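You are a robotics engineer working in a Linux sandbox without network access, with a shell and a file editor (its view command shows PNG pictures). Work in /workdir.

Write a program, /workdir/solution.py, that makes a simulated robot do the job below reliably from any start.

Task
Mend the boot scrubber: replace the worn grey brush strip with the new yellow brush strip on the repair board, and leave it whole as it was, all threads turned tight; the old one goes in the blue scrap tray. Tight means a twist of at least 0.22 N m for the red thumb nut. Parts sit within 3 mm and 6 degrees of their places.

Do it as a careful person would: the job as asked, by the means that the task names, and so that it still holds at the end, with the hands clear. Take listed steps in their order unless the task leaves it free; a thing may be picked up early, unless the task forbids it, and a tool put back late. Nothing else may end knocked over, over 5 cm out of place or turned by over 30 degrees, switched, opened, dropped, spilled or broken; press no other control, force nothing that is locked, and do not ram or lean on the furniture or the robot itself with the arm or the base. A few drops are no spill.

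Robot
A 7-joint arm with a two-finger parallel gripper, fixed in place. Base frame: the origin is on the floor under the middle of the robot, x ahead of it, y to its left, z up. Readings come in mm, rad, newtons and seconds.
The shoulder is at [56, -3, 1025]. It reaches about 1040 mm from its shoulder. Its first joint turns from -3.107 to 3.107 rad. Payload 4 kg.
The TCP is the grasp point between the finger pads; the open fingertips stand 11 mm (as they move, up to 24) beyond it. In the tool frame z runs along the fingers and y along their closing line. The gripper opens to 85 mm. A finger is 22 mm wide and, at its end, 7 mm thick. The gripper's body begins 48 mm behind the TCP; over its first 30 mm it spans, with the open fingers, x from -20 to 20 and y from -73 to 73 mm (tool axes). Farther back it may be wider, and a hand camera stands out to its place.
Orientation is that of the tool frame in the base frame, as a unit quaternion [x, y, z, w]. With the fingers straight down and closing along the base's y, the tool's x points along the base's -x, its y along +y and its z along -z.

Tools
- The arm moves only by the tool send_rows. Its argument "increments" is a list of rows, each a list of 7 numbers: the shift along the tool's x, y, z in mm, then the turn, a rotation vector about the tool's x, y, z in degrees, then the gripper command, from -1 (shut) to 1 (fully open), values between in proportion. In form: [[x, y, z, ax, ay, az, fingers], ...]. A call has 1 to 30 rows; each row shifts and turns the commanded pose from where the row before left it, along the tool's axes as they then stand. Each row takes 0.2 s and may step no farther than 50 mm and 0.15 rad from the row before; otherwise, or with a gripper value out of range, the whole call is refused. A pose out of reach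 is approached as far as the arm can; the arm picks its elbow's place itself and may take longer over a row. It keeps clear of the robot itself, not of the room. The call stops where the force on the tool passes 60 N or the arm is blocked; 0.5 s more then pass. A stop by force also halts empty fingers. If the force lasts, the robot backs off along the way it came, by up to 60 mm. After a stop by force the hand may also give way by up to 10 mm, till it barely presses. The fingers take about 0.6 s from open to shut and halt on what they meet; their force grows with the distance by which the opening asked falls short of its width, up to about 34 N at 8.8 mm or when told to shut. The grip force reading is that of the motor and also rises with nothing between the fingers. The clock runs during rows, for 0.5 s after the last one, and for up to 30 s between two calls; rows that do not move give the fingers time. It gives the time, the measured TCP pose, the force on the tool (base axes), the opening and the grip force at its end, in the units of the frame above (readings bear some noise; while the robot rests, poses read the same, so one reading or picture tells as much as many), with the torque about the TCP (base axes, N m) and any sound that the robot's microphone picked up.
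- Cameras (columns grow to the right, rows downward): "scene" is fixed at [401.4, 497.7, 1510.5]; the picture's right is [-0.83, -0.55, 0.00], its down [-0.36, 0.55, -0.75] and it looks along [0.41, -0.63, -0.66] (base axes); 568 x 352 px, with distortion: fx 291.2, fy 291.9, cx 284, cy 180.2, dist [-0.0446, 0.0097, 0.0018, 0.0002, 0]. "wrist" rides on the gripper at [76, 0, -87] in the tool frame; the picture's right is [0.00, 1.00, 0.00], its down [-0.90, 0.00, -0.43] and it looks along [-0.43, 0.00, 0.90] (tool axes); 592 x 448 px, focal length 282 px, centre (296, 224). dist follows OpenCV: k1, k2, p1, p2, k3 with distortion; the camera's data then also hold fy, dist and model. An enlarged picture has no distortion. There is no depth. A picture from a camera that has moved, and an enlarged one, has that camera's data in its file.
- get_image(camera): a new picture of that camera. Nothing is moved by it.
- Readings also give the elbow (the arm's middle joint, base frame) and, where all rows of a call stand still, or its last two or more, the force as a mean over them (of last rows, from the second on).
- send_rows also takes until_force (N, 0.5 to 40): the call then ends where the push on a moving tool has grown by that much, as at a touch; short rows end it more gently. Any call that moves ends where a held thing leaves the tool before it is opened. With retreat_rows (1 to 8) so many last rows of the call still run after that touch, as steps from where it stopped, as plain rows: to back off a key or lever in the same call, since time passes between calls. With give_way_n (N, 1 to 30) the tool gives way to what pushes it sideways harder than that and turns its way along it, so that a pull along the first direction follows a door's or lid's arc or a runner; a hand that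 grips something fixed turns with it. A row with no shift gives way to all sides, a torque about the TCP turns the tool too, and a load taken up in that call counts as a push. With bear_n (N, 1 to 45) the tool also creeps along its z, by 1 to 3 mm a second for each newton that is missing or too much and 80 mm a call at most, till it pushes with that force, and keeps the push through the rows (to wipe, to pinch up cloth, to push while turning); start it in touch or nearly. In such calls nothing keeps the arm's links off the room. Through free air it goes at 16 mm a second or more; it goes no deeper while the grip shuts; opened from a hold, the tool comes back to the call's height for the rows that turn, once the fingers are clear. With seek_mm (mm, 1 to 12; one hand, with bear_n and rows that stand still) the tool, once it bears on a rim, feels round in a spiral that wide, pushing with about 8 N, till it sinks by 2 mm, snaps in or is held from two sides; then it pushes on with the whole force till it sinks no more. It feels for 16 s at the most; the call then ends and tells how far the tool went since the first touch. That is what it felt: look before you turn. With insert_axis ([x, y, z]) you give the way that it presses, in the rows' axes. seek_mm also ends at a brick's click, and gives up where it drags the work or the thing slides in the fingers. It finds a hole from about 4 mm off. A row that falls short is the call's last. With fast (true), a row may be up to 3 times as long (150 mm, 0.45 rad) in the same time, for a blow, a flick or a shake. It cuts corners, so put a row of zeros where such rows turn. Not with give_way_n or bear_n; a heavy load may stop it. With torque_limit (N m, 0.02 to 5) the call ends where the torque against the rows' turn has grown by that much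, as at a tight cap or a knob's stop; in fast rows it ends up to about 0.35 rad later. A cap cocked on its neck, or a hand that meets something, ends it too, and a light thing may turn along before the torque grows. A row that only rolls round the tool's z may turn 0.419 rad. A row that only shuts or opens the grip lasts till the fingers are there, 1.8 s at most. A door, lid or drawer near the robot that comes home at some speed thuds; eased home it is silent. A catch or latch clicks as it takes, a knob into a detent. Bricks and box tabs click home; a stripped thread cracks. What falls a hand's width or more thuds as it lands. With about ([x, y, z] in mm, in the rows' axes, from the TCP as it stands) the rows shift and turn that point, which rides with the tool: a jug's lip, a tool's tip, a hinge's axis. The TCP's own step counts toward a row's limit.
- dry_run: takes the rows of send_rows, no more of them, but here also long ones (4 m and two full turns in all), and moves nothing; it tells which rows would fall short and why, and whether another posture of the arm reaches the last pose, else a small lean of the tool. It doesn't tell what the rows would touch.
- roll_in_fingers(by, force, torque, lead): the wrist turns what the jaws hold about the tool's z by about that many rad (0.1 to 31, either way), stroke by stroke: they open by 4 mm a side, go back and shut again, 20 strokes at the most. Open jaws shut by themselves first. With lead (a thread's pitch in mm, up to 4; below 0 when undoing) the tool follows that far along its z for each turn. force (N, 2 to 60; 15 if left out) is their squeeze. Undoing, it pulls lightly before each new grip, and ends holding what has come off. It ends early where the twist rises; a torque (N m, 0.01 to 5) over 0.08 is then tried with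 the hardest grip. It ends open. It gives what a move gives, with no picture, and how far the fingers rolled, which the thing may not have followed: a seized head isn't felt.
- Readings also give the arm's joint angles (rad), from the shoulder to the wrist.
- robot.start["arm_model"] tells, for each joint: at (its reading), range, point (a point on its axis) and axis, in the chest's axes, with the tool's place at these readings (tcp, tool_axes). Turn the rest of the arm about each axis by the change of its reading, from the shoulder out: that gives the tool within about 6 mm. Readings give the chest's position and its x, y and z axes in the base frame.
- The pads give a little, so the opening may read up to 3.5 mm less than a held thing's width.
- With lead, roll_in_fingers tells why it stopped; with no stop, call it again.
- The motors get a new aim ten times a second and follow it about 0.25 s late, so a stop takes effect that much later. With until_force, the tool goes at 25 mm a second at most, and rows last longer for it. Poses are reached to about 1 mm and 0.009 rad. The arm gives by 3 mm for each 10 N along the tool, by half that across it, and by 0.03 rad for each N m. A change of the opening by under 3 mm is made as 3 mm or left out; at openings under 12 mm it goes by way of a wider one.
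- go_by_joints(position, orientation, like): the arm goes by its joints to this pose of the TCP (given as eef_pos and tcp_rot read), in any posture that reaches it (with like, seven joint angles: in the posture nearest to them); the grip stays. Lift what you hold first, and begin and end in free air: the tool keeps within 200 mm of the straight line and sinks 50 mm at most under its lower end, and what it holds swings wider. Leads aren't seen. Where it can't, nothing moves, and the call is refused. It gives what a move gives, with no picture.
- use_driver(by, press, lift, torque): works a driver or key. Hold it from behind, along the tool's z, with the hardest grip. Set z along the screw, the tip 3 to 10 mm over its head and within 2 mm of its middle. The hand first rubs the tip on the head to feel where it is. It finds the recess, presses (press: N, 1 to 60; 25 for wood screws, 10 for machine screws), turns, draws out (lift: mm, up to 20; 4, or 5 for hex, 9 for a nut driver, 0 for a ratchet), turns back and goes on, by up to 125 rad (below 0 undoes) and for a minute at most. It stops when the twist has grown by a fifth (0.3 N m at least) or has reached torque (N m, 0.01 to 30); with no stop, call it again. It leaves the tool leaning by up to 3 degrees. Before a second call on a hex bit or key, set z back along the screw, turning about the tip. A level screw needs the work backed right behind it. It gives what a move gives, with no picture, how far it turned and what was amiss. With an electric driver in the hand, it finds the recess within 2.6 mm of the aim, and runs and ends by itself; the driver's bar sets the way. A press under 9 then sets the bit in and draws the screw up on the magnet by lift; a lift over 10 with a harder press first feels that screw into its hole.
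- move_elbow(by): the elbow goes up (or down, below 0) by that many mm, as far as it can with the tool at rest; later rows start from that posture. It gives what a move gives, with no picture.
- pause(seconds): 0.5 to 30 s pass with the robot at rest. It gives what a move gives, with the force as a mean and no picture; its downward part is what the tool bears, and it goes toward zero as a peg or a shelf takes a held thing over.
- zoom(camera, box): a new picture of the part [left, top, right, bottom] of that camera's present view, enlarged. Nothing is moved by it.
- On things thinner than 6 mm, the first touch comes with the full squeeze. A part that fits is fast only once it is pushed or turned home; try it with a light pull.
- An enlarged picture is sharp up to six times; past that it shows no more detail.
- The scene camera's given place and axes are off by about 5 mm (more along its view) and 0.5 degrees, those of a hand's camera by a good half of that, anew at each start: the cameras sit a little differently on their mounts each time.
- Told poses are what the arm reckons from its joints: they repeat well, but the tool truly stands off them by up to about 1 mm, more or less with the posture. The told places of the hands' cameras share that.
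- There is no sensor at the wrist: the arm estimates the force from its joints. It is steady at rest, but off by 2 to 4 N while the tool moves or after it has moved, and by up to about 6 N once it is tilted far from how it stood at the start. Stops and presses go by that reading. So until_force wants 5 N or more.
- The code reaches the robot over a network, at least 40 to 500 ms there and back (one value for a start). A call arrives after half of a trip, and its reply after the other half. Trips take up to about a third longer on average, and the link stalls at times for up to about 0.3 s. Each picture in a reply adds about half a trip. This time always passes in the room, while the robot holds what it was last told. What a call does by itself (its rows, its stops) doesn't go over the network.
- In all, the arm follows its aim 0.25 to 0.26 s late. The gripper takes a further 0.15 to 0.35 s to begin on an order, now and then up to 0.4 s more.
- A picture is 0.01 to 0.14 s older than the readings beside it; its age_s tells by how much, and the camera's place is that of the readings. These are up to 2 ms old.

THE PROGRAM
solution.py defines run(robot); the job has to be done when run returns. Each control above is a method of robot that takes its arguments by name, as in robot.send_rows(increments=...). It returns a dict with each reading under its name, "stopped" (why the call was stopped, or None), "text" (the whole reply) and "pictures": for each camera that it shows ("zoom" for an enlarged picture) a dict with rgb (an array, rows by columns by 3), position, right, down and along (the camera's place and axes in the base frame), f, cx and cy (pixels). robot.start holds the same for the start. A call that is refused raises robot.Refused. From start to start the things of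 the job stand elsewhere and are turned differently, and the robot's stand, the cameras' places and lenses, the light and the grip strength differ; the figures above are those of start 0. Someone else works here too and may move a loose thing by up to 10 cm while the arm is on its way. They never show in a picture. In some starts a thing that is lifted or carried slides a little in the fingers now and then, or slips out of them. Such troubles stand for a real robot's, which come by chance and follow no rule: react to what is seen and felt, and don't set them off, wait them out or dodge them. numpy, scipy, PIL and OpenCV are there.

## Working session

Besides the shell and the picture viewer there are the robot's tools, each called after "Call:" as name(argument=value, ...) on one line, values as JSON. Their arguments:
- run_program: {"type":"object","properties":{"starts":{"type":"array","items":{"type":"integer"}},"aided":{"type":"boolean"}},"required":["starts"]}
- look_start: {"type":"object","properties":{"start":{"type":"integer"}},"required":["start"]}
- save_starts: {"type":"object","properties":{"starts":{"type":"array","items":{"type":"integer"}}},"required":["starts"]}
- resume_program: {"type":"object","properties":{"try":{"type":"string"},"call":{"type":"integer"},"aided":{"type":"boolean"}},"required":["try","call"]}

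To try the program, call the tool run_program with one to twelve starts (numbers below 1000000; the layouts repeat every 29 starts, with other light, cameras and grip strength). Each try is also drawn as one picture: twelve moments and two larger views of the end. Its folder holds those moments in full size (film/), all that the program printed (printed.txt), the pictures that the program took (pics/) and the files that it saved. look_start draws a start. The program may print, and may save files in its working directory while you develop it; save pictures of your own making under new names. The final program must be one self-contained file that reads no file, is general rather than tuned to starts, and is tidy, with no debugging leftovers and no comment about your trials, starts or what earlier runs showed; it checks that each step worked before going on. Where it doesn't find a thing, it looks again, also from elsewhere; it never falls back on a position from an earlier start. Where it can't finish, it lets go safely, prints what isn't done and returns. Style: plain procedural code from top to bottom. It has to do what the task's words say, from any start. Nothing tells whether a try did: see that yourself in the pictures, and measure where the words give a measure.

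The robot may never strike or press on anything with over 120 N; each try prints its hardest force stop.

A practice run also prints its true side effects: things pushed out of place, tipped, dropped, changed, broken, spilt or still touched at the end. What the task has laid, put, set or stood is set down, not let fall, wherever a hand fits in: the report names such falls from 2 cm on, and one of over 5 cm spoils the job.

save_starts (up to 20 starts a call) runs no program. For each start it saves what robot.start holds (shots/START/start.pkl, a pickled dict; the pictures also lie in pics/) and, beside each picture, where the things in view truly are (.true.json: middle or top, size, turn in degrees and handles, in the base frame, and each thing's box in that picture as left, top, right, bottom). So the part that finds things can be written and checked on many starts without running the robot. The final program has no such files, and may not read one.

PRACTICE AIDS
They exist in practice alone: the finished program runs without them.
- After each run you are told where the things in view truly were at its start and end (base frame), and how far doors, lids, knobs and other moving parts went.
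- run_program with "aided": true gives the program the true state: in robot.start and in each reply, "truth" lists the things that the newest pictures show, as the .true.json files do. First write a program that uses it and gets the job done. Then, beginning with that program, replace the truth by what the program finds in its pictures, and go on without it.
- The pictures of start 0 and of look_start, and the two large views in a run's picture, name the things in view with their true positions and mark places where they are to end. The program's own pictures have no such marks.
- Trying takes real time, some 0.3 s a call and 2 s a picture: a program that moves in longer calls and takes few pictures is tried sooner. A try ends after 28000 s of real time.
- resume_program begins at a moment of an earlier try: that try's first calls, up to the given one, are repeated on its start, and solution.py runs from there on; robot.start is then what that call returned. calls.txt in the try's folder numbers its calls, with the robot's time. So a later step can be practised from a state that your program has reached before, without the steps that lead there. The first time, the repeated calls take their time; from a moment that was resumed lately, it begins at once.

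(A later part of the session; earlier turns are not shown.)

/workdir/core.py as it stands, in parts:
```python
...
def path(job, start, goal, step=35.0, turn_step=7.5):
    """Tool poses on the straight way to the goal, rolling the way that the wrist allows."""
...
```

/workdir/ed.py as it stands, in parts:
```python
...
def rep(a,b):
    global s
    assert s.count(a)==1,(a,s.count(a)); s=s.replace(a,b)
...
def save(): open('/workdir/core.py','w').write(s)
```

```bash
cd /workdir && sed -n 720,1080p core.py
```

```text
            place = pose_at(nut.pose[:3, 3], yaw_of(job.frame.pose) + turn)
            travel(job, hand_over(place @ pose_at((-back, inward * aside, height)), lean))
            pose = measure(job, nut, level(nut.pose))
            if pose is None:
                return False
            camera = tool_pose(job) @ job.camera_in_tool
            sightings.append((index, camera, apply(np.linalg.inv(moved(camera, job.mount)), pose[:3, 3])))
            nut.pose = level(pose)

    def misses(unknown):
        tops = np.column_stack([unknown[6:10].reshape(2, 2), [unknown[10]] * 2])
        rows = [unknown[:6] / [3, 3, 3, 0.3, 0.3, 0.3], [(np.linalg.norm(tops[0] - tops[1]) - 2 * STUD_Y) / 0.3]]
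        for index, camera, seen in sightings:
            miss = apply(np.linalg.inv(moved(camera, unknown[:6])), tops[index]) - seen
            distance = np.linalg.norm(seen)
            depth = miss @ seen / distance
            rows += [(miss - depth * seen / distance) / (0.1 + distance / 2000), [depth / (distance / 170) ** 2]]
        return np.concatenate(rows)

    first, second = (nut.pose[:3, 3] for nut in job.nuts)
    fit = least_squares(misses, np.concatenate([job.mount, first[:2], second[:2], first[2:]]))
    if np.abs(fit.fun).max() > 6:
        return False
    job.mount = fit.x[:6]
    lay_out(job, frame_from_nuts(job, np.column_stack([fit.x[6:10].reshape(2, 2), [fit.x[10]] * 2])))
    return True


def find_board(job):
    """Finds the outline of the board that the scrubber stands on."""
    job.board = new_board()
    for back, height in ((110, 270), (150, 330), (60, 330)):
        travel(job, hand_over(job.frame.pose @ pose_at((-back, 0, height)), lean=20))
        job.board.pose, score = search(look(job), job.board.stencil, job.frame.pose[:3, 3], 200,
                                       yaw_of(job.frame.pose) + np.arange(-90, 90, 2), 4.0)
        if score > 0.3:
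            return
    raise RuntimeError("the repair board can't be made out")


def take_stock(job):
    """Finds the scrubber, its board, the scrap tray and the new strip."""
    set_fingers(job, 85)
    if not any(sight_scrubber(job, x, y) and calibrate(job) for x, y in LOOKOUTS):
        job.frame = None
        raise RuntimeError("the scrubber can't be found")
    find_board(job)
    job.tray, job.spare = new_tray(), new_strip("new strip", None)
    job.parts += [job.tray, job.spare]
    find(job, job.tray)
    find(job, job.spare)


def pick_out_worn_strip(job):
    """Tells the grey strip from the yellow ones in the open frame."""
    for tool in viewpoints(job, job.frame.pose[:3, 3]):
        travel(job, tool)
        if not measure_frame(job):
            find_frame(job)
            continue
        view = look(job)
        tufts = [apply(job.frame.pose, plan_grid((x, 0, STRIP_TOP + 14), 6, 1.0) * [1, 8, 1]) for x in SLOTS_X]
        yellow = np.array([sample(view, "yellow", project(view, points)).mean() for points in tufts])
        if np.sort(yellow)[0] < 0.5 * np.sort(yellow)[1]:
            break
    else:
        raise RuntimeError("the worn strip can't be told from the others")
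    job.worn = job.strips[np.argmin(yellow)]
    grey = new_strip("worn strip", None, "black")
    job.worn.name, job.worn.stencil, job.worn.boxes = grey.name, grey.stencil, grey.boxes
    job.spare.seat = job.worn.seat
    job.strips.append(job.spare)


# ---------------------------------------------------------------- picking up and setting down

def hand_room(job, part, tool):
    return room_for(apply(tool, hand_points(part.opening, part.width)), others(job, part)).min()


def choose_grasp(job, part):
    """The hand's pose in the part's axes: the plainest one that keeps clear of the neighbours."""
    if part.kind == "nut":
        ways = [(turn, lean, 0, 0) for turn in range(0, 360, 15) for lean in (0, -20, 20)]
    else:
        ways = [(turn, part.lean, tip, -np.sign(tip) * 1.5) for turn in (0, 180) for tip in (0, -6, 6, -12, 12)]
    best, top_score = None, -np.inf
    for turn, lean, tip, aside in ways:
        grasp = hand_over(pose_at(part.rise * UP, turn) @ pose_at((0, aside, 0)), lean, tip)
        tool = level(part.pose) @ grasp
        twist = abs(heading(job, tool))
        score = (min(hand_room(job, part, tool), 8 if part.kind == "nut" else 2)
                 - 0.004 * twist - 20 * (twist > 150) - 0.15 * abs(tip) - 0.35 * abs(lean - part.lean))
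        if score > top_score:
            best, top_score = grasp, score
    return best


def reach_for(job, part):
    """Brings the open fingers round the part, looking again at each stage of the way down."""
    rise(job)
    set_fingers(job, part.opening)
    for attempt in range(8):
        if attempt > 0:
            was_seated = on_seat(job, part)
            find(job, part)
            if was_seated and abs(part.pose[2, 3] - seat_of(job, part)[2, 3]) < 4 and not on_seat(job, part):
                find_frame(job)
        travel(job, level(part.pose) @ choose_grasp(job, part))
        pose = measure(job, part, level(part.pose))
        if pose is None:
            continue
        part.pose = pose
        grasp = choose_grasp(job, part)
        travel(job, level(part.pose) @ grasp)
        above = 22 + corners(part)[:, 2].max()
        for height in (above, 0):
            if lower(job, raised(level(part.pose) @ grasp, height)) > 3:
                break
            pose = measure(job, part, level(part.pose))
            if pose is None or apart(pose, part.pose, part.length) > 4:
                break
            part.pose = pose
            if height:
                settle(job, raised(level(pose) @ grasp, height), 0.8)
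        else:
            return
    raise LookupError(f"the fingers can't get round the {part.name}")


def grip(job, part, width=None):
    set_fingers(job, 0)
    job.gripped = width or part.width
    if abs(job.reply["opening"] - job.gripped + 0.5) > 3.5:
        raise LookupError(f"the fingers missed the {part.name}")


def take_hold(job, part):
    """Notes that the gripped part now rides with the hand, square to the finger pads."""
    in_hand = np.linalg.inv(tool_pose(job)) @ part.pose
    if part.kind != "nut":
        pitch = np.degrees(np.arctan2(-in_hand[0, 2], -in_hand[2, 2]))
        in_hand = moved(moved(pose_at(in_hand[:3, 3] * [1, 0, 1]), (0, 0, 0, 0, pitch, 0)), (0, 0, 0, 180, 0, 0)) \
            @ pose_at(0, 0 if in_hand[0, 0] > 0 else 180)
    job.held, job.in_hand = part, in_hand


def measure_hold(job):
    """Looks at how the held part sits in the fingers; tells whether it could be made out."""
    part = job.held
    pose = measure(job, part, tool_pose(job) @ job.in_hand, PINCHED)
    if pose is not None:
        part.pose, job.in_hand = pose, np.linalg.inv(tool_pose(job)) @ pose
    return pose is not None


def release(job):
    part, job.held = job.held, None
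    set_fingers(job, part.opening)
    rise(job)


def pick_up(job, part):
    reach_for(job, part)
    if part.kind == "nut" and on_seat(job, part):
        unscrew(job, part)
    else:
        grip(job, part)
        take_hold(job, part)
    rise(job)


def tool_for(job, target):
    """The tool pose that holds the part at the target, with room for the fingers and little roll."""
    part = job.held
    tools = [target @ pose_at(0, turn) @ np.linalg.inv(job.in_hand) for turn in part.turns]
    if part.kind == "nut":
        return max(tools, key=lambda tool: min(hand_room(job, part, tool), 8) - 0.03 * abs(heading(job, tool)))
    return min(tools, key=lambda tool: abs(heading(job, tool)))


def set_down(job, target):
    """Lowers the held part onto the target and lets go; tells whether it met the ground there."""
    if lower(job, raised(tool_for(job, target), 25)) < 3:
        measure_hold(job)
        if 2 < lower(job, raised(tool_for(job, target), -12), force=6.0) < 22:
            release(job)
            return True
    rise(job)
    return False


def free_places(job, part, wish, margin):
    """Poses on the board, turned like the wish, with room round the part: the best come first."""
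    spots = apply(job.board.pose, plan_grid(0, BOARD_HALF[1], 5.0).reshape(-1, 3))
    lattice = product(*map(np.linspace, corners(part).min(axis=0), corners(part).max(axis=0), (11, 3, 3)))
    outlines = spots[:, None] + np.unique((list(lattice) @ wish[:3, :3].T * [1, 1, 0]).round(), axis=0) + UP
    to_edge = (BOARD_HALF - np.abs(apply(np.linalg.inv(job.board.pose), outlines)[..., :2])).min(axis=(1, 2))
    spots, outlines, to_edge = (values[to_edge > 0] for values in (spots, outlines, to_edge))
    room = room_for(outlines, others(job, part)).min(axis=1)
    score = np.minimum(room, margin) + np.minimum(to_edge, margin) - 0.1 * np.linalg.norm(spots - wish[:3, 3], axis=1)
    free = room > 8
    while free.any():
        best = spots[np.argmax(np.where(free, score, -np.inf))]
        yield pose_at(best - wish[:3, 3] - (corners(part) @ wish[2, :3]).min() * UP) @ wish
        free &= np.linalg.norm(spots - best, axis=1) > 30


def park(job):
    """Sets the held part down on the board, near its resting place and clear of everything else."""
    part = job.held
    for turn in (0, 90):
        targets = free_places(job, part, job.frame.pose @ part.rest @ pose_at(0, turn), 14)
        tools = ((target, tool_for(job, target)) for target in targets)
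        usable = (pair for pair in tools if can_reach(job, pair[1]) and hand_room(job, part, pair[1]) > 4)
        for target, tool in islice(usable, 3):
            travel(job, tool)
            if set_down(job, target):
                return
    raise RuntimeError(f"there is no free place for the {part.name}")


def handle(job, part, put):
    """Picks the part up and puts it, starting over after a slip, a miss or a failed check."""
    for attempt in range(8):
        try:
            if attempt > 0:
                stand_up(job, part)
            pick_up(job, part)
            if put(job, part):
                return
            if job.held:
                park(job)
        except LookupError as mishap:
            print(f"Trying again: {mishap}.")
            set_fingers(job, max(part.opening, job.reply["opening"] + 8))
            go(job, backed(tool_pose(job), 40), step=15.0)
    raise RuntimeError(f"the {part.name} couldn't be put in its place")


# ---------------------------------------------------------------- finding a part that has fallen

def beyond_board(job, points):
    """How far points lie behind or beside the board, where the bench is cluttered."""
    local = apply(np.linalg.inv(job.board.pose), points)
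    return np.maximum(local[..., 0] - BOARD_HALF[0], np.abs(local[..., 1]) - BOARD_HALF[1])


def cast(eyes, rays, thing, pose):
    """For each ray (a column), how far it runs to the thing, or infinity, and which box it meets."""
    back = np.linalg.inv(pose).astype(np.float32)
    eyes, rays = back[:3, :3] @ eyes + back[:3, 3:], back[:3, :3] @ rays
    if thing.kind == "nut":
        normals = np.vstack([circle(1.0, 12)[:6], UP]).astype(np.float32)
        eyes, rays = normals @ eyes, normals @ rays
    reach, met = np.full(rays.shape[1], np.inf, np.float32), np.zeros(rays.shape[1], int)
    for index, (_, xs, ys, zs) in enumerate(thing.boxes):
        bounds = np.array([xs] * (len(rays) - 2) + [ys, zs], np.float32).T[..., None]
        first, second = (bounds - eyes) / (rays + 1e-9)
        entry = np.minimum(first, second).max(axis=0)
        hit = entry < np.minimum(np.maximum(first, second).min(axis=0), reach)
        reach[hit], met[hit] = entry[hit], index
    return reach, met


def gather_rays(job, part, centre, radius):
    """Rays through a ball round the centre from views on all sides, and what each of them shows.

    A ray has the distance to the known thing that it ends on, and for each box of the part a gain:
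    by how much that box's colour would suit it better than the known thing's.
    """
    gathered = []
    for back, aside, lean in ((50, 0, 20), (50, 170, 20), (230, 0, 45), (50, -170, 20), (-30, 0, 10)):
        x, y, _ = apply(np.linalg.inv(job.board.pose), centre) + (-back, aside, 0)
        place = (min(x, BOARD_HALF[0] - 60), np.clip(y, 20 - BOARD_HALF[1], BOARD_HALF[1] - 20), 245)
        travel(job, hand_over(job.board.pose @ pose_at(place), lean))
        view = look(job, centre, 1.2 * radius)
        eye = view.camera[:3, 3]
        across = np.random.default_rng(0).uniform(-radius, radius, (12000, 2)) @ view.camera[:3, :2].T
        pixels = project(view, centre + across)[:, None]
        seen = sample(view, "seen", pixels)[:, 0] > 0.9
        rays = (centre + across - eye)[seen].T
        rays, eyes = rays / np.linalg.norm(rays, axis=0), np.tile(eye[:, None], seen.sum())

        def colours(thing):
            return np.array([sample(view, box[0], pixels)[seen, 0] for box in thing.boxes])

        depth, explained = np.full(seen.sum(), 9999.0), np.full(seen.sum(), 0.35)
        for thing in [job.board] + others(job, part):
            reach, met = cast(eyes, rays, thing, thing.pose)
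            explained = np.where(reach < depth, np.choose(met, colours(thing)), explained)
            depth = np.minimum(reach, depth)
        gathered.append(np.vstack([eyes, rays, depth, colours(part) - explained]))
    return np.random.default_rng(0).permutation(np.hstack(gathered), axis=1).astype(np.float32)


def fit_to_rays(job, part, table):
    """The pose, turned any way, in which the part explains most, and the mean gain of its body."""
    hull, middle = corners(part), pose_at(-part.height / 2 * UP)
    units = np.array([0.15 * np.ptp(hull[:, 0]) / 2] * 3 + [20] * 3)
    to_board = np.linalg.inv(job.board.pose)

    def shifted(pose, change):
        """The pose changed about the part's middle, but kept out of the board and the bench."""
        pose = moved(pose @ middle, change) @ np.linalg.inv(middle)
        points = apply(to_board @ pose, hull)
        ground = -1 - BOARD_THICKNESS * (np.abs(points[:, :2]) > BOARD_HALF).any(axis=1)
        return raised(pose, max(0, (ground - points[:, 2]).max()))

    def gains(pose, count):
        reach, met = cast(table[:3, :count], table[3:6, :count], part, pose)
        hits = np.flatnonzero(reach < table[6, :count] + 3)
        return table[7 + met[hits], hits], met[hits]

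    def polish(poses, keep, count, stride):
        def loss(change, pose):
            return -gains(shifted(pose, change * units), count)[0].sum()
        best = sorted(poses, key=lambda pose: loss(np.zeros(6), pose))[:keep]
        options = {"initial_simplex": stride * np.vstack([np.eye(6), np.full(6, -0.3)]), "maxfev": 200}
        return [shifted(pose, minimize(loss, np.zeros(6), (pose,), "Nelder-Mead", options=options).x * units)
                for pose in best]

    odd = table[:, table[7] > 0.5]
    if odd.shape[1] < 20:
        return None, 0.0
    rng, poses = np.random.default_rng(0), []
    for ray in odd.T[rng.integers(odd.shape[1], size=3000)]:
        pose = turned(Rotation.random(random_state=rng).as_rotvec(degrees=True))
        inside = apply(pose, [rng.uniform(*span) for span in part.boxes[0][1:]])
        height = job.board.pose[2, 3] + rng.exponential(35)
        poses.append(pose_at(ray[:3] + ray[3:6] * (height - ray[2]) / ray[5] - inside) @ pose)
    poses = polish(polish(poses, 30, 5000, 1.0), 6, 15000, 0.7)
    pose = polish(poses, 1, 30000, 0.3)[0]
    lookalikes = [shifted(pose, (0, 0, 0, *turn)) for turn in (0 * UP, *180 * np.eye(3), (90, 0, 0), (-90, 0, 0))]
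    pose = polish(polish(polish(lookalikes, 6, 15000, 0.5), 3, 60000, 0.2), 1, 60000, 0.1)[0]
    gain, met = gains(pose, 60000)
    return pose, gain[met == 0].sum() / max(np.sum(met == 0), 50)


def locate(job, part):
    """Finds the part however it lies: first round where it was last seen, then all over the board."""
    for place in [part.pose[:3, 3]] + [apply(job.board.pose, (0, y, 0)) for y in (-200, 200, 0)]:
        centre = np.append(place[:2], job.board.pose[2, 3] + 30)
        for radius in (200, 30 + part.length / 2):
            pose, gain = fit_to_rays(job, part, gather_rays(job, part, centre, radius))
            if gain < 0.45 or beyond_board(job, pose[:3, 3]) > 100:
                break
            centre = apply(pose, -part.height / 2 * UP)
        else:
            part.pose = pose
            return
    raise RuntimeError(f"the {part.name} can't be found")


# ---------------------------------------------------------------- standing a fallen part up again

def lean_of(tools):
    return np.degrees(np.arccos(np.clip(-tools[..., 2, 2], -1, 1)))


def can_work(job, part, tool, points, least_room):
```

```bash
cd /workdir && sed -n 1080,1410p core.py
```

```text
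def can_work(job, part, tool, points, least_room):
    """Whether the arm gets to a leaning tool pose, clear of the things on the board and over the board."""
    hand = apply(tool, points)
    clutter = job.board.pose[2, 3] + np.minimum(2 * beyond_board(job, hand) - 45, 260)
    if (abs(heading(job, tool)) > 150 or not can_reach(job, backed(tool, 30)) or np.any(hand[:, 2] < clutter)
            or room_for(hand, others(job, part)).min() < least_room):
        return False
    way = path(job, tool_pose(job), raised(backed(tool, 30), 100), 200, 30) + [tool]
    return "short" not in job.robot.dry_run(increments=[[*map(float, step), 0.0] for step in steps_along(way)])["text"]


def pinches_between(job, part, pose, stances):
    """The pinches with which the part can go from this pose to one of these stances, the best first."""
    spins = np.array([turned((0, angle, 0)) @ pose_at(0, flip) for angle in range(0, 360, 5) for flip in (0, 180)])
    ground = job.board.pose[2, 3] - BOARD_THICKNESS * (apply(pose, corners(part))[:, 2].min() < job.board.pose[2, 3] - 5)
    ways = []
    for (spot, width), rotation, turn in product(part.pinches, stances, part.turns):
        points = hand_points(width + 12, width)
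        stance, start = turned(rotation), pose @ pose_at(0, turn)
        ends = [raised(stance, -apply(stance, corners(part))[:, 2].min()), raised(start, -ground)]
        leans = np.array([lean_of(end @ spot @ spins) for end in ends])
        usable = leans.max(axis=0) < 66
        for x, inset in product(range(-8, 9, 4), (4, 7, 10)):
            grasps = spot @ spins[usable] @ pose_at((-x, 0, inset - fingertip(width)))
            floor = np.min([(end @ grasps)[:, 2, :3] @ points.T + (end @ grasps)[:, 2, 3:] for end in ends], axis=(0, 2))
            costs = (0.0004 * (leans[:, usable] ** 2).sum(axis=0) + 0.05 * abs(spot[0, 3])
                     - 0.5 * min(inset, 11 - abs(x)) - np.minimum(floor, 3.5))
            ways += [SimpleNamespace(cost=cost, grasp=grasp, start=start, stance=stance, width=width, points=points)
                     for cost, grasp in zip(costs[floor > 1], grasps[floor > 1])]
    itself = SimpleNamespace(pose=np.eye(4), boxes=part.boxes)
    ways.sort(key=lambda way: way.cost)
    return (way for way in ways if room_for(apply(way.grasp, way.points), [itself]).min() > 2)


def place_for(job, part, way, better):
    """A free pose for the part in the way's stance, from which a better stance can be reached in turn."""
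    for turn in (0, 180, 90, 270, 45, 135, 225, 315):
        wish = job.frame.pose @ part.rest @ pose_at(0, turn) @ way.stance
        targets = (target for target in free_places(job, part, wish, 50)
                   if can_work(job, part, target @ way.grasp, way.points, 5))
        for target in islice(targets, 8):
            if not better or any(can_work(job, part, onward.start @ onward.grasp, onward.points, 8)
                                 for onward in islice(pinches_between(job, part, target, better), 40)):
                return target
    return None


def plan_turn(job, part):
    """A pinch and a place that bring the part upright, or else as near to it as one move can."""
    for least_room, rank in product((3, 0.5, -3), range(len(STANCES))):
        ways = (way for way in pinches_between(job, part, part.pose, STANCES[rank])
                if can_work(job, part, way.start @ way.grasp, way.points, least_room))
        for way in islice(ways, 2):
            way.target = place_for(job, part, way, sum(STANCES[:rank], []))
            if way.target is not None:
                return way
    return None


def turn_over(job, part, way):
    """Takes the part with a leaning hand and sets it down in its new stance."""
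    tool = way.start @ way.grasp
    set_fingers(job, way.width + 12)
    travel(job, backed(tool, 60))
    for distance in (60, 20, 0):
        if lower(job, backed(tool, distance)) > 4:
            raise LookupError(f"the fingers can't get round the {part.name}")
        if distance < 60:
            settle(job, backed(tool, distance))
    grip(job, part, way.width)
    job.held, job.in_hand = part, np.linalg.inv(way.grasp)
    tool = way.target @ way.grasp
    travel(job, tool)
    lower(job, raised(tool, 12))
    settle(job, raised(tool, 12))
    lower(job, raised(tool, -10), force=5.0)
    job.held = None
    set_fingers(job, way.width + 12)
    go(job, backed(tool_pose(job), 50), step=10.0)


def stand_up(job, part):
    """Finds a part that may have fallen, and turns it until it stands in its seat or on the board."""
    for _ in range(6):
        locate(job, part)
        if on_seat(job, part) and tilt_of(part.pose) < 8:
            part.pose = raised(level(part.pose), part.height * (part.pose[2, 2] < 0))
            return
        on_board = abs(part.pose[2, 3] - job.board.pose[2, 3] - part.height) < 4
        if on_board and part.pose[2, 2] > 0.98 and hand_room(job, part, level(part.pose) @ choose_grasp(job, part)) > 0:
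            return
        way = plan_turn(job, part)
        if way is None:
            return
        turn_over(job, part, way)
    raise LookupError(f"the {part.name} won't stand up")


# ---------------------------------------------------------------- the thumb nuts

def regrip(job, nut, wrist):
    """Opens, rolls the wrist to this heading, centres on the nut and grips it again."""
    set_fingers(job, nut.opening)
    roll(job, heading(job, tool_pose(job)) - wrist)
    pose = measure(job, nut, level(nut.pose))
    if pose is None or apart(pose, nut.pose) > 5:
        raise LookupError(f"the {nut.name} isn't on its stud")
    nut.pose = pose
    settle(job, hand_over(pose_at(pose[:3, 3] + nut.rise * UP, yaw_of(tool_pose(job)))), 0.9)
    grip(job, nut)


def height_over_seat(job, part):
    return part.pose[2, 3] - seat_of(job, part)[2, 3]


def unscrew(job, nut):
    """Turns the nut until a light pull lifts it off its stud."""
    for _ in range(20):
        regrip(job, nut, -HALF_STROKE)
        take_hold(job, nut)
        roll(job, -2 * HALF_STROKE, THREAD_PITCH)
        if height_over_seat(job, nut) > THREAD_LENGTH - 0.5:
            before = job.reply["eef_pos"][2]
            stopped = send(job, [[0, 0, -1.25, 0, 0, 0]] * 4, until_force=7)
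            if job.reply["eef_pos"][2] > before + 2.5:
                return
            if not stopped:
                send(job, [[0, 0, 5, 0, 0, 0]])
        job.held = None
    raise RuntimeError(f"the {nut.name} won't come off")


def measure_stud(job, nut):
    """The middle of the stud's tip, a dark spot over the side brush; None if it isn't seen."""
    tip = raised(seat_of(job, nut), STUD_TOP - NUT_TOP)
    view = look(job, tip[:3, 3], 15)
    stencil = [("wood", (-0.5, 2.5), (-2, 2), -2), ("wood", (-5, -2.5), (-3, 3), 1)]
    stencil += mirrored("wood", (-2, 2), (4.5, 7), 0.5)
    pose, score = search(view, stencil, tip[:3, 3], 6, [yaw_of(tool_pose(job))], 0.25)
    pose, share = fit_edges(view, dark_spot_edges(2.0), pose, 1.6, FLAT * [1, 1, 0, 0, 0, 0])
    return pose[:3, 3] if score > 0.5 and share > 0.7 else None


def start_nut(job, nut):
    """Sets the held nut onto its stud; tells whether it has sunk onto the tip."""
    for _ in range(4):
        travel(job, hand_over(seat_of(job, nut) @ pose_at((-25, 0, 0))))
        tip = measure_stud(job, nut)
        if tip is None:
            find_frame(job)
            continue
        if not measure_hold(job) or tilt_of(job.in_hand) > 4:
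            return False
        foot = apply(job.in_hand, -nut.height * UP)
        tool = hand_over(pose_at(tip, HALF_STROKE - heading(job, pose_at(tip)))) @ pose_at(-foot)
        go(job, raised(tool, 9))
        go(job, raised(tool, 3))
        settle(job, raised(tool, 3))
        if lower(job, raised(tool, -7), force=6.0) > 5:
            feel_in(job)
        if -6 < job.reply["eef_pos"][2] - tool[2, 3] < -2:
            return True
    return False


def screw_on(job, nut):
    """Puts the held nut on its stud and turns it tight."""
    if not start_nut(job, nut):
        return False
    send(job, [[0, 0, 0.7, 0, 0, 0]])
    roll(job, 2 * HALF_STROKE, THREAD_PITCH)
    job.held = None
    for _ in range(20):
        regrip(job, nut, HALF_STROKE)
        if roll(job, 2 * HALF_STROKE, THREAD_PITCH, torque_limit=TWIST_LIMIT):
            # A tight nut is down on the side brush and stops a short turn from a fresh grip as well.
            regrip(job, nut, 30)
            if roll(job, 60, step=7.0, torque_limit=TWIST_LIMIT) and height_over_seat(job, nut) < 1.5:
                set_fingers(job, nut.opening)
                rise(job)
                return True
    set_fingers(job, nut.opening)
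    return False


# ---------------------------------------------------------------- the strips and side brushes

def put_aside(job, part):
    park(job)
    return True


def put_in_tray(job, strip):
    """Lays the held strip in the middle of the scrap tray and checks that it lies there."""
    tray = job.tray
    for _ in range(5):
        target = raised(tray.pose, TRAY_FLOOR + strip.height - tray.height)
        travel(job, tool_for(job, target))
        lower(job, raised(tool_for(job, target), tray.height + 12))
        pose = measure(job, tray, tray.pose)
        if pose is not None and apart(pose, tray.pose, tray.length) < 6 and set_down(job, target):
            break
        find(job, tray)
    else:
        return False
    strip.seat = None
    find(job, tray)
    pose = measure(job, strip, level(strip.pose))
    return pose is not None and np.all(np.abs(apply(np.linalg.inv(tray.pose), pose[:3, 3])) < (25, 22, 15))


def sight_frame(job, part):
    """Measures the frame from over the held part's seat, with the load out of the way."""
    for _ in range(3):
        aside = (0, 60, 0) if part.kind == "brush" else (0, 0, 0)
        travel(job, tool_for(job, seat_of(job, part) @ pose_at(aside)))
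        if measure_frame(job):
            return
        find_frame(job)
    raise RuntimeError("the scrubber's frame can't be seen well enough")


def line_up(job, target, height):
    """Brings the held part to this height over the target, allowing for how it sits in the fingers."""
    lower(job, raised(tool_for(job, target), height + 7))
    measure_hold(job)
    tool = tool_for(job, target)
    lower(job, raised(tool, height))
    settle(job, raised(tool, height))
    return tool


def slide_on_brush(job, target):
    """Lowers the held side brush down its stud and past the frame's wall."""
    tool = line_up(job, target, STUD_TOP - STRIP_TOP + 3)
    over_wall = raised(tool, WALL_TOP - STRIP_TOP + 3)
    if lower(job, over_wall) > 3:
        feel_in(job)
    else:
        settle(job, over_wall)
    lower(job, raised(tool, -4))


def slide_in_strip(job, target):
    """Lowers the held strip between the walls and then the lugs; it tips if an end catches."""
    strip = job.held
    for edge in (WALL_TOP, LUG_TOP):
        gate = edge - (STRIP_TOP - strip.height)
        tool = line_up(job, target, gate + 3)
        lower(job, raised(tool, gate - 9))
        measure_hold(job)
        if tilt_of(strip.pose) > 1.5 or height_over_seat(job, strip) > gate - 3:
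            return


def sits_right(job, part):
    """Looks whether the part lies flat and square in its seat."""
    pose = measure(job, part, part.pose)
    if pose is None:
        return False
    part.pose = pose
    return apart(pose, turned_like(part, seat_of(job, part), pose), part.length) < 2.6


def put_in_seat(job, part):
    """Fits the held strip into its slot, or the side brush onto its stud."""
    nudge = np.zeros(3)
    for across, turn in [(0, 0), (0, 0), (0.8, 0.4), (-0.8, -0.4), (0.8, -0.4), (-0.8, 0.4)]:
        sight_frame(job, part)
        target = pose_at(nudge) @ seat_of(job, part) @ pose_at((0, across, 0), turn)
        travel(job, tool_for(job, target))
        (slide_on_brush if part.kind == "brush" else slide_in_strip)(job, target)
        if sits_right(job, part):
            release(job)
            return sits_right(job, part)
        if tilt_of(part.pose) > 1.5:
            nudge -= 0.6 * np.sign(part.pose[2, 0]) * level(part.pose)[:3, 0]  # away from the end that caught
    return False


def check_whole(job):
    """Looks once more at everything that was put back."""
    for part in job.brushes:
        travel(job, level(part.pose) @ choose_grasp(job, part))
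        if not sits_right(job, part):
            raise RuntimeError(f"the {part.name} doesn't sit right")


def let_go(job):
    """Sets down whatever is still held and takes the hand up, clear of the work."""
    if job.frame is None:
        return
    try:
        if job.held:
            park(job)
    except (RuntimeError, LookupError):
        if job.held:
            lower(job, raised(tool_pose(job), job.frame.pose[2, 3] - job.reply["eef_pos"][2]), force=6.0)
    job.held = None
    set_fingers(job, 50)
    travel(job, hand_over(job.frame.pose @ pose_at((-130, 0, 280)), lean=20))


def run(robot):
    job = SimpleNamespace(robot=robot, reply=robot.start, wrist=robot.start["pictures"]["wrist"], fingers=1.0,
                          mount=np.zeros(6), frame=None, held=None)
    job.camera_in_tool = np.linalg.inv(tool_pose(job)) @ camera_pose(job.wrist)
    job.shoulder = np.array(robot.start["chest position"]) + [60, 0, 0]
    steps = [
        ("find the scrubber, the new strip and the tray", lambda: take_stock(job)),
        ("take off the thumb nuts", lambda: [handle(job, nut, put_aside) for nut in job.nuts]),
        ("take off the side brushes", lambda: [handle(job, brush, put_aside) for brush in job.brushes]),
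        ("pick out the worn strip", lambda: pick_out_worn_strip(job)),
        ("lay the worn strip in the scrap tray", lambda: handle(job, job.worn, put_in_tray)),
        ("fit the new strip", lambda: handle(job, job.spare, put_in_seat)),
        ("put back the side brushes", lambda: [handle(job, brush, put_in_seat) for brush in job.brushes[::-1]]),
        ("screw on and tighten the thumb nuts", lambda: [handle(job, nut, screw_on) for nut in job.nuts]),
        ("check the scrubber", lambda: check_whole(job)),
    ]
    try:
        while steps:
            steps[0][1]()
            steps.pop(0)
        print("The scrubber is mended.")
    except (RuntimeError, LookupError, robot.Refused) as trouble:
        print(f"Stopped: {trouble}. Not done: {'; '.join(name for name, _ in steps)}.")
    let_go(job)
```

```bash
cd /workdir && cat devwrap.py && cat mk.py && cat ed.py && cat loc.py && cat tmp/rl.py && cat off.py && cat rv.sh tv.sh
```

```text
# ======================= development wrapper (not part of the final program)
import pickle as _pk, time as _t, traceback as _tb, functools as _ft
_F = open('trace.txt', 'w'); _LOG = []; _D = [0]; _N = [0]; _T = {}; _SNAP = {}; _STEP = [0]
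def _fmt(x):
    if isinstance(x, np.ndarray) and x.shape == (4, 4):
        e = Rotation.from_matrix(x[:3, :3]).as_euler('ZYX', degrees=True)
        return '<%.1f %.1f %.1f|%.1f %.1f %.1f>' % (*x[:3, 3], *e)
    if isinstance(x, SimpleNamespace) and hasattr(x, 'grasp'): return 'way w%d tool %s lean %.0f -> %s lean %.0f cost %.1f' % (x.width, _fmt(x.start @ x.grasp @ turned((180, 0, 0))), lean_of(x.start @ x.grasp), _fmt(x.target), lean_of(x.target @ x.grasp), x.cost)
    if isinstance(x, SimpleNamespace): return getattr(x, 'name', '')
    if isinstance(x, np.ndarray): return str(np.round(x, 2).tolist()) if x.size < 12 else ''
    if isinstance(x, (float, np.floating)): return '%.2f' % x
    if isinstance(x, tuple): return '(' + ','.join(map(_fmt, x)) + ')'
    if isinstance(x, (list, range)): return ''
    if callable(x): return x.__name__
    return str(x)
def _w(*a): print('  ' * _D[0] + ' '.join(map(str, a)), file=_F, flush=True)
def _traced(f, block):
    @_ft.wraps(f)
    def g(*a, **k):
        head = f.__name__ + ' ' + ' '.join(x for x in map(_fmt, a) if x)
        if f.__name__ in ('handle', 'stand_up', 'plan_turn'): _SNAP[_N[0], f.__name__] = _pk.dumps(({k: v for k, v in vars(a[0]).items() if k not in ('robot', 'reply')}, a[1], _STEP[0]))
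        if f.__name__ == 'handle': _STEP[0] += 1
        if block: _w('>', head); _D[0] += 1
        t0 = _t.process_time()
        try: r = f(*a, **k)
        finally: _D[0] -= block
        if f.__name__ == 'locate':
            p = a[1]; h = apply(p.pose, corners(p)); c = apply(p.pose, (corners(p).min(0) + corners(p).max(0)) / 2)
            t = min((t for t in _T.get('t', []) if 'centre' in t and p.kind in t['name'].replace('brush strip', 'strip')), key=lambda t: np.linalg.norm(t['centre'] - c), default={})
            _w('LOCATED', p.name, _fmt(p.pose), 'c', c.round(1), 'tilt %.0f z %.1f %.1f' % (np.degrees(np.arccos(p.pose[2, 2])), h[:, 2].min(), h[:, 2].max()), '| truth', t.get('centre'), t.get('tilt'), t.get('foot_top_z'), 'cpu %.0f' % (_t.process_time() - t0))
        if f.__name__ == 'plan_turn': _w('cpu %.0f' % (_t.process_time() - t0))
        if not block: _w(f.__name__, '->', _fmt(r))
        elif r is not None: _w('<', f.__name__, _fmt(r))
        if f.__name__ == 'calibrate' and r: _w('mount', _fmt(a[0].mount), _fmt(a[0].frame.pose))
        if f.__name__ in ('measure', 'spot') and r is not None and _T.get('t'):
            t = min((t for t in _T['t'] if 'centre' in t and a[1].kind in t['name'].replace('brush strip', 'strip')), key=lambda t: np.linalg.norm(np.array(t['centre'][:2]) - r[:2, 3]), default=None)
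            if t: _w('   truth', t['centre'], t['yaw'], t['tilt'], t['foot_top_z'])
        return r
    return g
for _n in '''take_stock survey calibrate find_board find find_frame measure_frame measure pick_out_worn_strip handle pick_up reach_for settle lower
 sight_scrubber line_up slide_on_brush slide_in_strip feel_in regrip unscrew start_nut screw_on measure_stud park set_down put_in_tray put_in_seat slide_home sits_right sight_frame check_whole let_go spot stand_up locate turn_over plan_turn'''.split():
    if _n in globals(): globals()[_n] = _traced(globals()[_n], 1)
for _n in 'search fit_edges choose_grasp fit_to_rays'.split(): globals()[_n] = _traced(globals()[_n], 0)
class _Proxy:
    def __init__(s, r): s.r = r; s.start = r.start; s.Refused = r.Refused; s.last = r.start
    def __getattr__(s, name):
        def call(**k):
            _N[0] += 1
            r = getattr(s.r, name)(**k)
            if r.get('pictures') and 'truth' in r: _T['t'] = r['truth']
            if name == 'dry_run':
                if 'short' in r['text']: _w('#%d' % _N[0], r['text'][:150])
            elif 'eef_pos' in r:
                s.last = r; p = pose_at(r['eef_pos']); p[:3, :3] = Rotation.from_quat(r['tcp_rot']).as_matrix() @ np.diag([1., -1, -1])
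                inc = np.array(k.get('increments', [[0] * 7]))
                ex = [x[:70] for x in r['text'].split('\n') if not x.startswith(('time', 'eef', 'tcp', 'force', 'ft_', 'opening', 'grasp', 'joint', 'elbow', 'chest', 'mean f', 'truth'))]
                _w('#%d t%.0f' % (_N[0], r['time']), 'n%d' % len(inc), np.round(inc[:, :6].sum(0), 1).tolist(), _fmt(p), 'F', r['force'], 'T', r['ft_torque'], 'o', r['opening'], 'j7 %.2f' % r['joint angles'][6], *ex)
            else:
                pic = dict(list(r['pictures'].values())[0]); pic['rgb'] = cv2.imencode('.png', pic['rgb'])[1]
                _LOG.append(dict(n=_N[0], pic=pic, truth=r.get('truth'), reply={q: s.last[q] for q in ('eef_pos', 'tcp_rot', 'opening', 'time')}))
                _w('#%d' % _N[0], name, k.get('box', ''))
            return r
        return call
_go, _grip, _RNG, _CARRY = go, grip, [None], [None]
def grip(job, part, width=None):
    _grip(job, part, width)
    key = (_STEP[0], width is None)
    if key not in _DONE: _DONE.add(key); _CARRY[0] = _RNG[0].uniform(30, 450) if width is None and _RNG[0].random() < _DROP.get(part.kind, 0) else None
    if width is not None: _CARRY[0] = None
_DONE = set()
def go(job, goal, step=35.0, **o):
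    if job.held and _CARRY[0] is not None:
        a = tool_pose(job); d = np.linalg.norm(goal[:3, 3] - a[:3, 3])
        if d > _CARRY[0]:
            ps = path(job, a, within_reach(job, goal), 5.0); _go(job, ps[int(_CARRY[0] / d * (len(ps) - 1))], step, **o); _CARRY[0] = None
            part, job.held = job.held, None; _w('DROP', part.name, _fmt(part.pose)); print('test drop', part.name, _fmt(part.pose))
            set_fingers(job, 70); job.held = part; job.gripped = 99; send(job, [np.zeros(6)])
        _CARRY[0] -= d
    return _go(job, goal, step, **o)
def _resume(robot):
    import base64
    d, part, step = _pk.loads(base64.b64decode(_RESUME)); job = SimpleNamespace(**d); job.robot = robot; job.reply = robot.start; _N[0] = _N0
    todo = [(p, put_aside) for p in job.nuts + job.brushes] + [('worn', put_in_tray), ('spare', put_in_seat)] + [(p, put_in_seat) for p in job.brushes[::-1]] + [(p, screw_on) for p in job.nuts]
    if _KIND != 'handle':
        step -= 1
        for _ in range(3):
            try: stand_up(job, part); break
            except LookupError as e: print(e)
    _STEP[0] = step
    for p, put in todo[step:step + _MORE]:
        if not hasattr(job, 'worn') and put is put_in_tray: pick_out_worn_strip(job)
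        handle(job, getattr(job, p) if isinstance(p, str) else p, put)
    let_go(job)
_run = run
def run(robot):
    p = _Proxy(robot); _RNG[0] = np.random.default_rng(int(abs(np.sum(robot.start['joint angles'])) * 1000) + int(robot.start.get('pictures', {}).get('scene', {'rgb': np.zeros(1)})['rgb'].sum()) + _SEED)
    try: (_resume if _RESUME else _run)(p)
    except Exception: _tb.print_exc(limit=-4)
    finally:
        _pk.dump(_LOG, open('log.pkl', 'wb')); _pk.dump(_SNAP, open('snap.pkl', 'wb')); print('calls', _N[0], 'time', p.last['time'])
"""mk.py [drop=nut:1,brush:.5] [seed=1] [resume=RUN:N] [more=0]"""
import sys,pickle,base64,ast
o=dict(a.split('=') for a in sys.argv[1:])
drop={k:float(v) for k,v in (x.split(':') for x in o['drop'].split(','))} if 'drop' in o else {}
cfg=f"_DROP={drop}; _SEED={o.get('seed',0)}; _MORE={o.get('more',0)}; _RESUME=None\n"
if 'resume' in o:
    run,n=o['resume'].split(':'); S=pickle.load(open(f'runs/{run}/snap.pkl','rb')); k=[k for k in S if k[0]==int(n)]
    if not k: sys.exit(str(list(S)))
    cfg+=f"_RESUME={base64.b64encode(S[k[0]])!r}; _KIND={k[0][1]!r}; _N0={n}\n"
src=open('core.py').read()+open('devwrap.py').read()+cfg
ast.parse(src); open('solution.py','w').write(src); print(len(open('core.py').readlines()),'lines')
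s=open('/workdir/core.py').read()
def rep(a,b):
    global s
    assert s.count(a)==1,(a,s.count(a)); s=s.replace(a,b)
def between(a,b,new):
    global s
    assert s.count(a)==1,(a,s.count(a))
    i=s.index(a); j=s.index(b,i); s=s[:i]+new+s[j:]
def save(): open('/workdir/core.py','w').write(s)
"""offline replay of locate"""
import sys,re,pickle,time,warnings; warnings.simplefilter('ignore')
from reg import *
from itertools import product
def snaps(run): return pickle.load(open(f'/workdir/runs/{run}/snap.pkl','rb'))
class Rb:
    def dry_run(s,**k): return {'text':'ok'}
def restore(R,key):
    d,part,_=pickle.loads(snaps(R.name)[key]); job=SimpleNamespace(**d); job.robot=Rb(); job.reply={'eef_pos':[600,-100,1000],'tcp_rot':[1,0,0,0]}
    for p in job.parts+[job.frame,job.board]:
        f={'nut':lambda:C.new_nut(p.name,p.seat,p.rest),'brush':lambda:C.new_side_brush(p.name,p.seat,p.rest),'strip':lambda:C.new_strip(p.name,p.seat,*(['black'] if 'worn' in p.name else [])),'tray':C.new_tray,'frame':lambda:C.new_frame(p.pose),'board':C.new_board}[p.kind]()
        f.pose=p.pose; vars(p).update(vars(f))
    return job,part
def locates(R):
    """(snapshot key, zoom numbers, located pose, truth)"""
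    keys=[k for k in snaps(R.name) if k[1]=='stand_up']
    for m in re.finditer(r'> locate ([a-z ]+)\n(.*?)(?:LOCATED [a-z ]+'+P+r'[^\n]*truth ([^\n]*) cpu|\n *> (?:let_go|stand_up))',R.txt,re.S):
        ns=[int(x) for x in re.findall(r'#(\d+) zoom',m[2])]
        if ns: yield max(k for k in keys if k[0]<ns[0]),ns,(mk(m.groups()[2:8]) if m[3] else None),m[9]
def wire(v,part,pose,im,col):
    for _,*box in part.boxes:
        if part.kind=='nut':
            for z in box[2]: cv2.polylines(im,[(C.project(v,C.apply(pose,C.circle(box[0][1],24)+z*C.UP))*8).astype(np.int32)],True,col,1,cv2.LINE_AA,3)
            continue
        c=(C.project(v,C.apply(pose,list(product(*box))))*8).astype(int)
        for i,j in product(range(8),range(8)):
            if i<j and bin(i^j).count('1')==1: cv2.line(im,tuple(map(int,c[i])),tuple(map(int,c[j])),col,1,cv2.LINE_AA,3)
def refit(R,job,part,ns,centre,radius):
    it=iter(ns); C.travel=lambda *a:None; C.look=lambda *a:view(R,next(it))
    return C.fit_to_rays(job,part,C.gather_rays(job,part,centre,radius))
def tell(part,pose):
    h=C.apply(pose,C.corners(part)); c=C.apply(pose,(C.corners(part).min(0)+C.corners(part).max(0))/2)
    return '%s tilt %.0f z %.1f %.1f'%(c.round(1),np.degrees(np.arccos(pose[2,2])),h[:,2].min(),h[:,2].max())
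def pics(R,part,pose,ns,layers=('wood','black','board')):
    a,b=[],[]
    for n in ns:
        v=view(R,n); im=v.rgb.copy(); l=(np.dstack([v.layers[k] for k in layers])*255).astype(np.uint8).copy()
        if pose is not None: wire(v,part,pose,l,(255,255,255))
        a.append(im); b.append(l)
    return a,b
import sys; sys.path.insert(0,'/workdir')
from loc import *
for a in sys.argv[1:]:
    run,_,idx=a.partition(':'); R=load(run); L=list(locates(R))
    for i in (map(int,idx.split(',')) if idx else range(len(L))):
        k,ns,pose,tr=L[i]; job,part=restore(R,k); t=time.time()
        c=np.append(part.pose[:2,3],job.board.pose[2,3]+30)
        if pose is None: p,g=refit(R,job,part,ns[:5],c,200)
        else: p,g=refit(R,job,part,ns[-5:],C.apply(pose,-part.height/2*C.UP),30+part.length/2)
        print(run[4:],i,part.name,tell(part,p),'g %.2f |'%g,tr,'%.0fs'%(time.time()-t))
"""offline helpers for logs of the dev wrapper"""
import pickle,re,cv2,numpy as np
from types import SimpleNamespace
import core as C
from dump import sheet
def load(run):
    L=pickle.load(open(f'/workdir/runs/{run}/log.pkl','rb'))
    for e in L:
        e['pic']['rgb']=cv2.imdecode(e['pic']['rgb'],1)
    txt=open(f'/workdir/runs/{run}/trace.txt').read()
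    m=re.findall(r'mount (\[.*?\]) <(\S+) (\S+) (\S+)\|(\S+)',txt)
    R=SimpleNamespace(L={e['n']:e for e in L},txt=txt,name=run)
    if m:
        m=m[-1]; R.mount=np.array(eval(m[0])); R.frame=C.pose_at([float(x) for x in m[1:4]],float(m[4]))
    else: R.mount=np.zeros(6)
    g=[int(x) for x in re.findall(r'#(\d+) get_image',txt)]
    R.white=C.white_of(R.L[g[-1] if g else min(R.L)]['pic']['rgb'])
    return R
def job(R,n):
    e=R.L[n]; return SimpleNamespace(white=R.white,mount=R.mount,reply=e['reply'],held=None)
def view(R,n):
    v=C.make_view(job(R,n),R.L[n]['pic']); v.rgb=R.L[n]['pic']['rgb']; return v
def overlay(v,edges,pose,reach=0.8,s=2):
    im=cv2.resize(v.rgb,None,fx=s,fy=s,interpolation=cv2.INTER_CUBIC)
    seen=cv2.resize(v.layers['seen'],None,fx=s,fy=s); im=(im*(0.6+0.4*seen[...,None])).astype(np.uint8)
    t=C.trace_edges(v,edges,pose,reach); px=C.project(v,C.apply(pose,t[:,:3])); miss=np.sum((px-t[:,3:5])*t[:,5:7],1)
    for r,p,m in zip(t,px,miss):
        col=(0,255,0) if r[7] and abs(m)<0.7 else (255,0,0) if r[7] else (255,0,255)
        cv2.circle(im,tuple(int(round(x)) for x in (p+0.5)*s-0.5),1,col,-1)
    return im,t,miss
def show(R,ns,cols=2,out='tmp/s.png',scale=1):
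    sheet([R.L[n]['pic']['rgb'] for n in ns],cols,out,ns,scale)
#!/bin/bash
# rv.sh run : the recovery story of a run
grep -h "DROP\|LOCATED\|< plan_turn\|> stand_up\|fit_to_rays ->\|> handle" runs/$1/trace.txt | sed -E 's/^ +//; s/ thumb| side//; s/fit_to_rays -> \(.*,([-0-9.]+)\)/g\1/; s/< plan_turn //; s/LOCATED [a-z ]*</L </' | awk '/^g/{printf " %s",$0; next}{printf "\n%s",$0}' | grep -v "^> stand_up.*[a-z]$" | sed 's/^> stand_up [a-z ]* g/g/' | cut -c1-220 | tail -n +${2:-1} | head -${3:-40}; echo
#!/bin/bash
# tv.sh run pattern nth lines
f=runs/$1/trace.txt
a=$(grep -n "$2" $f | sed -n "${3:-1}p" | cut -d: -f1)
tail -n +$a $f | grep -v "choose_g\|> measure [a-z]* \|> lower\|> settle\|< measure\|< spot" | sed -E 's/ n[0-9]+ \[[^]]*\]//; s/ T \[[^]]*\]//; s/ j7 \S+//; s/stopped in row ([0-9]+): the (\w+).*/STOP\1 \2/; s/zoom \[0, 0, 592, 448\]/pic/; s/fit_edges ->/fit/' | tr -s ' ' | awk '/^ (fit|search|truth|< lower)/{printf "%s",$0; next}{printf "\n%s",$0}' | cut -c1-230 | head -${4:-60}; echo
```

View /workdir/start0/pics/000_scene.png

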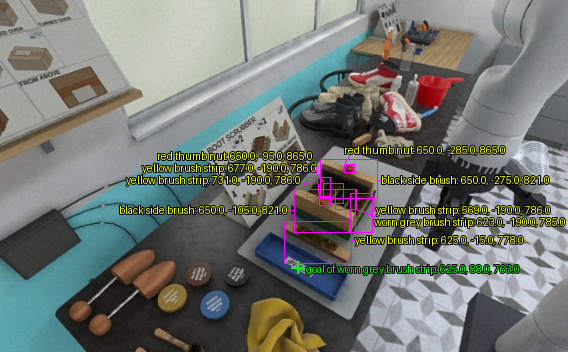

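```bash
cd /workdir && cat > tmp/e.py <<'E'
import sys; sys.path.insert(0,'/workdir')
import ed
ed.rep('("black", (-89, 89), (15, 35), (-52, -27))','("black", (-89, 89), (15, 35), (-45, -20))')
ed.rep('[(0, -10, 0, 30), (0, -64, 0, 30), (0, -36, 90, 72)]','[(0, -8, 0, 30), (0, -62, 0, 30), (0, -36, 90, 72)]')
ed.save()
E
python3 tmp/e.py; time python3 tmp/rl.py 025_start26:0,1,2,3,4,5 025_start9:2,3,5,6,18,19; ls runs
```

```text
start26 0 left thumb nut [588.6  41.1 865.5] tilt 2 z 856.8 874.6 g 0.92 | [588.0, 41.0, 865.0] 0 [857.0, 874.0] 8s
start26 1 left thumb nut [ 509.  -279.8  767.3] tilt 1 z 758.6 776.1 g 0.92 | [508.0, -280.0, 767.0] 0 [759.0, 776.0] 10s
start26 2 left side brush [ 568.6 -117.7  822.4] tilt 77 z 770.8 883.6 g 0.76 | [568.0, -119.0, 822.0] 75 [760.0, 884.0] 4s
start26 3 left side brush [497.3 -50.  858.7] tilt 90 z 758.6 958.7 g 0.82 | [497.0, -50.0, 859.0] 90 [759.0, 959.0] 4s
start26 4 left side brush [507.5 -98.9 795.8] tilt 2 z 758.7 833.6 g 0.96 | [508.0, -100.0, 795.0] 0 [759.0, 831.0] 4s
start26 5 worn strip [606.1 -15.1 800. ] tilt 134 z 766.5 843.8 g 0.94 | [607.0, -16.0, 800.0] 131 [756.0, 844.0] 4s
start9 2 right side brush [ 637.3 -398.9  783.9] tilt 90 z 758.7 809.1 g 0.97 | [638.0, -399.0, 784.0] 90 [759.0, 810.0] 5s
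start9 3 right side brush [ 491.  -259.   858.6] tilt 90 z 758.4 958.8 g 0.84 | [491.0, -260.0, 859.0] 90 [759.0, 959.0] 4s
start9 5 right side brush [ 560.2 -507.3  779.3] tilt 51 z 751.3 822.8 g 0.63 | [560.0, -507.0, 777.0] 49 [734.0, 820.0] 4s
start9 6 right side brush [805.  -57.1 846.1] tilt 83 z 783.1 902.9 g 0.20 | [649.0, -56.0, 821.0] 0 [785.0, 857.0] 3s
start9 18 new strip [538.5  71.7 779.3] tilt 4 z 758.9 799.3 g 0.90 | [539.0, 71.0, 778.0] 0 [759.0, 798.0] 4s
start9 19 new strip [656.   45.  778.8] tilt 1 z 759.3 798.1 g 0.90 | [656.0, 44.0, 778.0] 0 [759.0, 798.0] 4s
002_start1
004_start0
005_start0
006_start7
007_start0
008_start0
009_start0
010_start0
011_start0
012_start0
013_start0
014_start0
015_start0
015_start4
015_start5
016_start0
016_start1
016_start13
016_start20
016_start22
016_start23
016_start26
016_start28
016_start3
016_start4
016_start7
016_start9
017_start0
017_start3
017_start7
018_start0
019_start0
020_start0
021_start0
021_start3
021_start7
022_start0
022_start1
022_start12
022_start17
022_start22
022_start23
022_start25
022_start26
022_start28
022_start3
022_start4
022_start9
023_start0
023_start17
023_start23
023_start3
023_start4
023_start9
024_start3
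025_start0
025_start12
025_start26
025_start9
real	1m5.687s
user	1m10.339s
sys	0m3.164s
```

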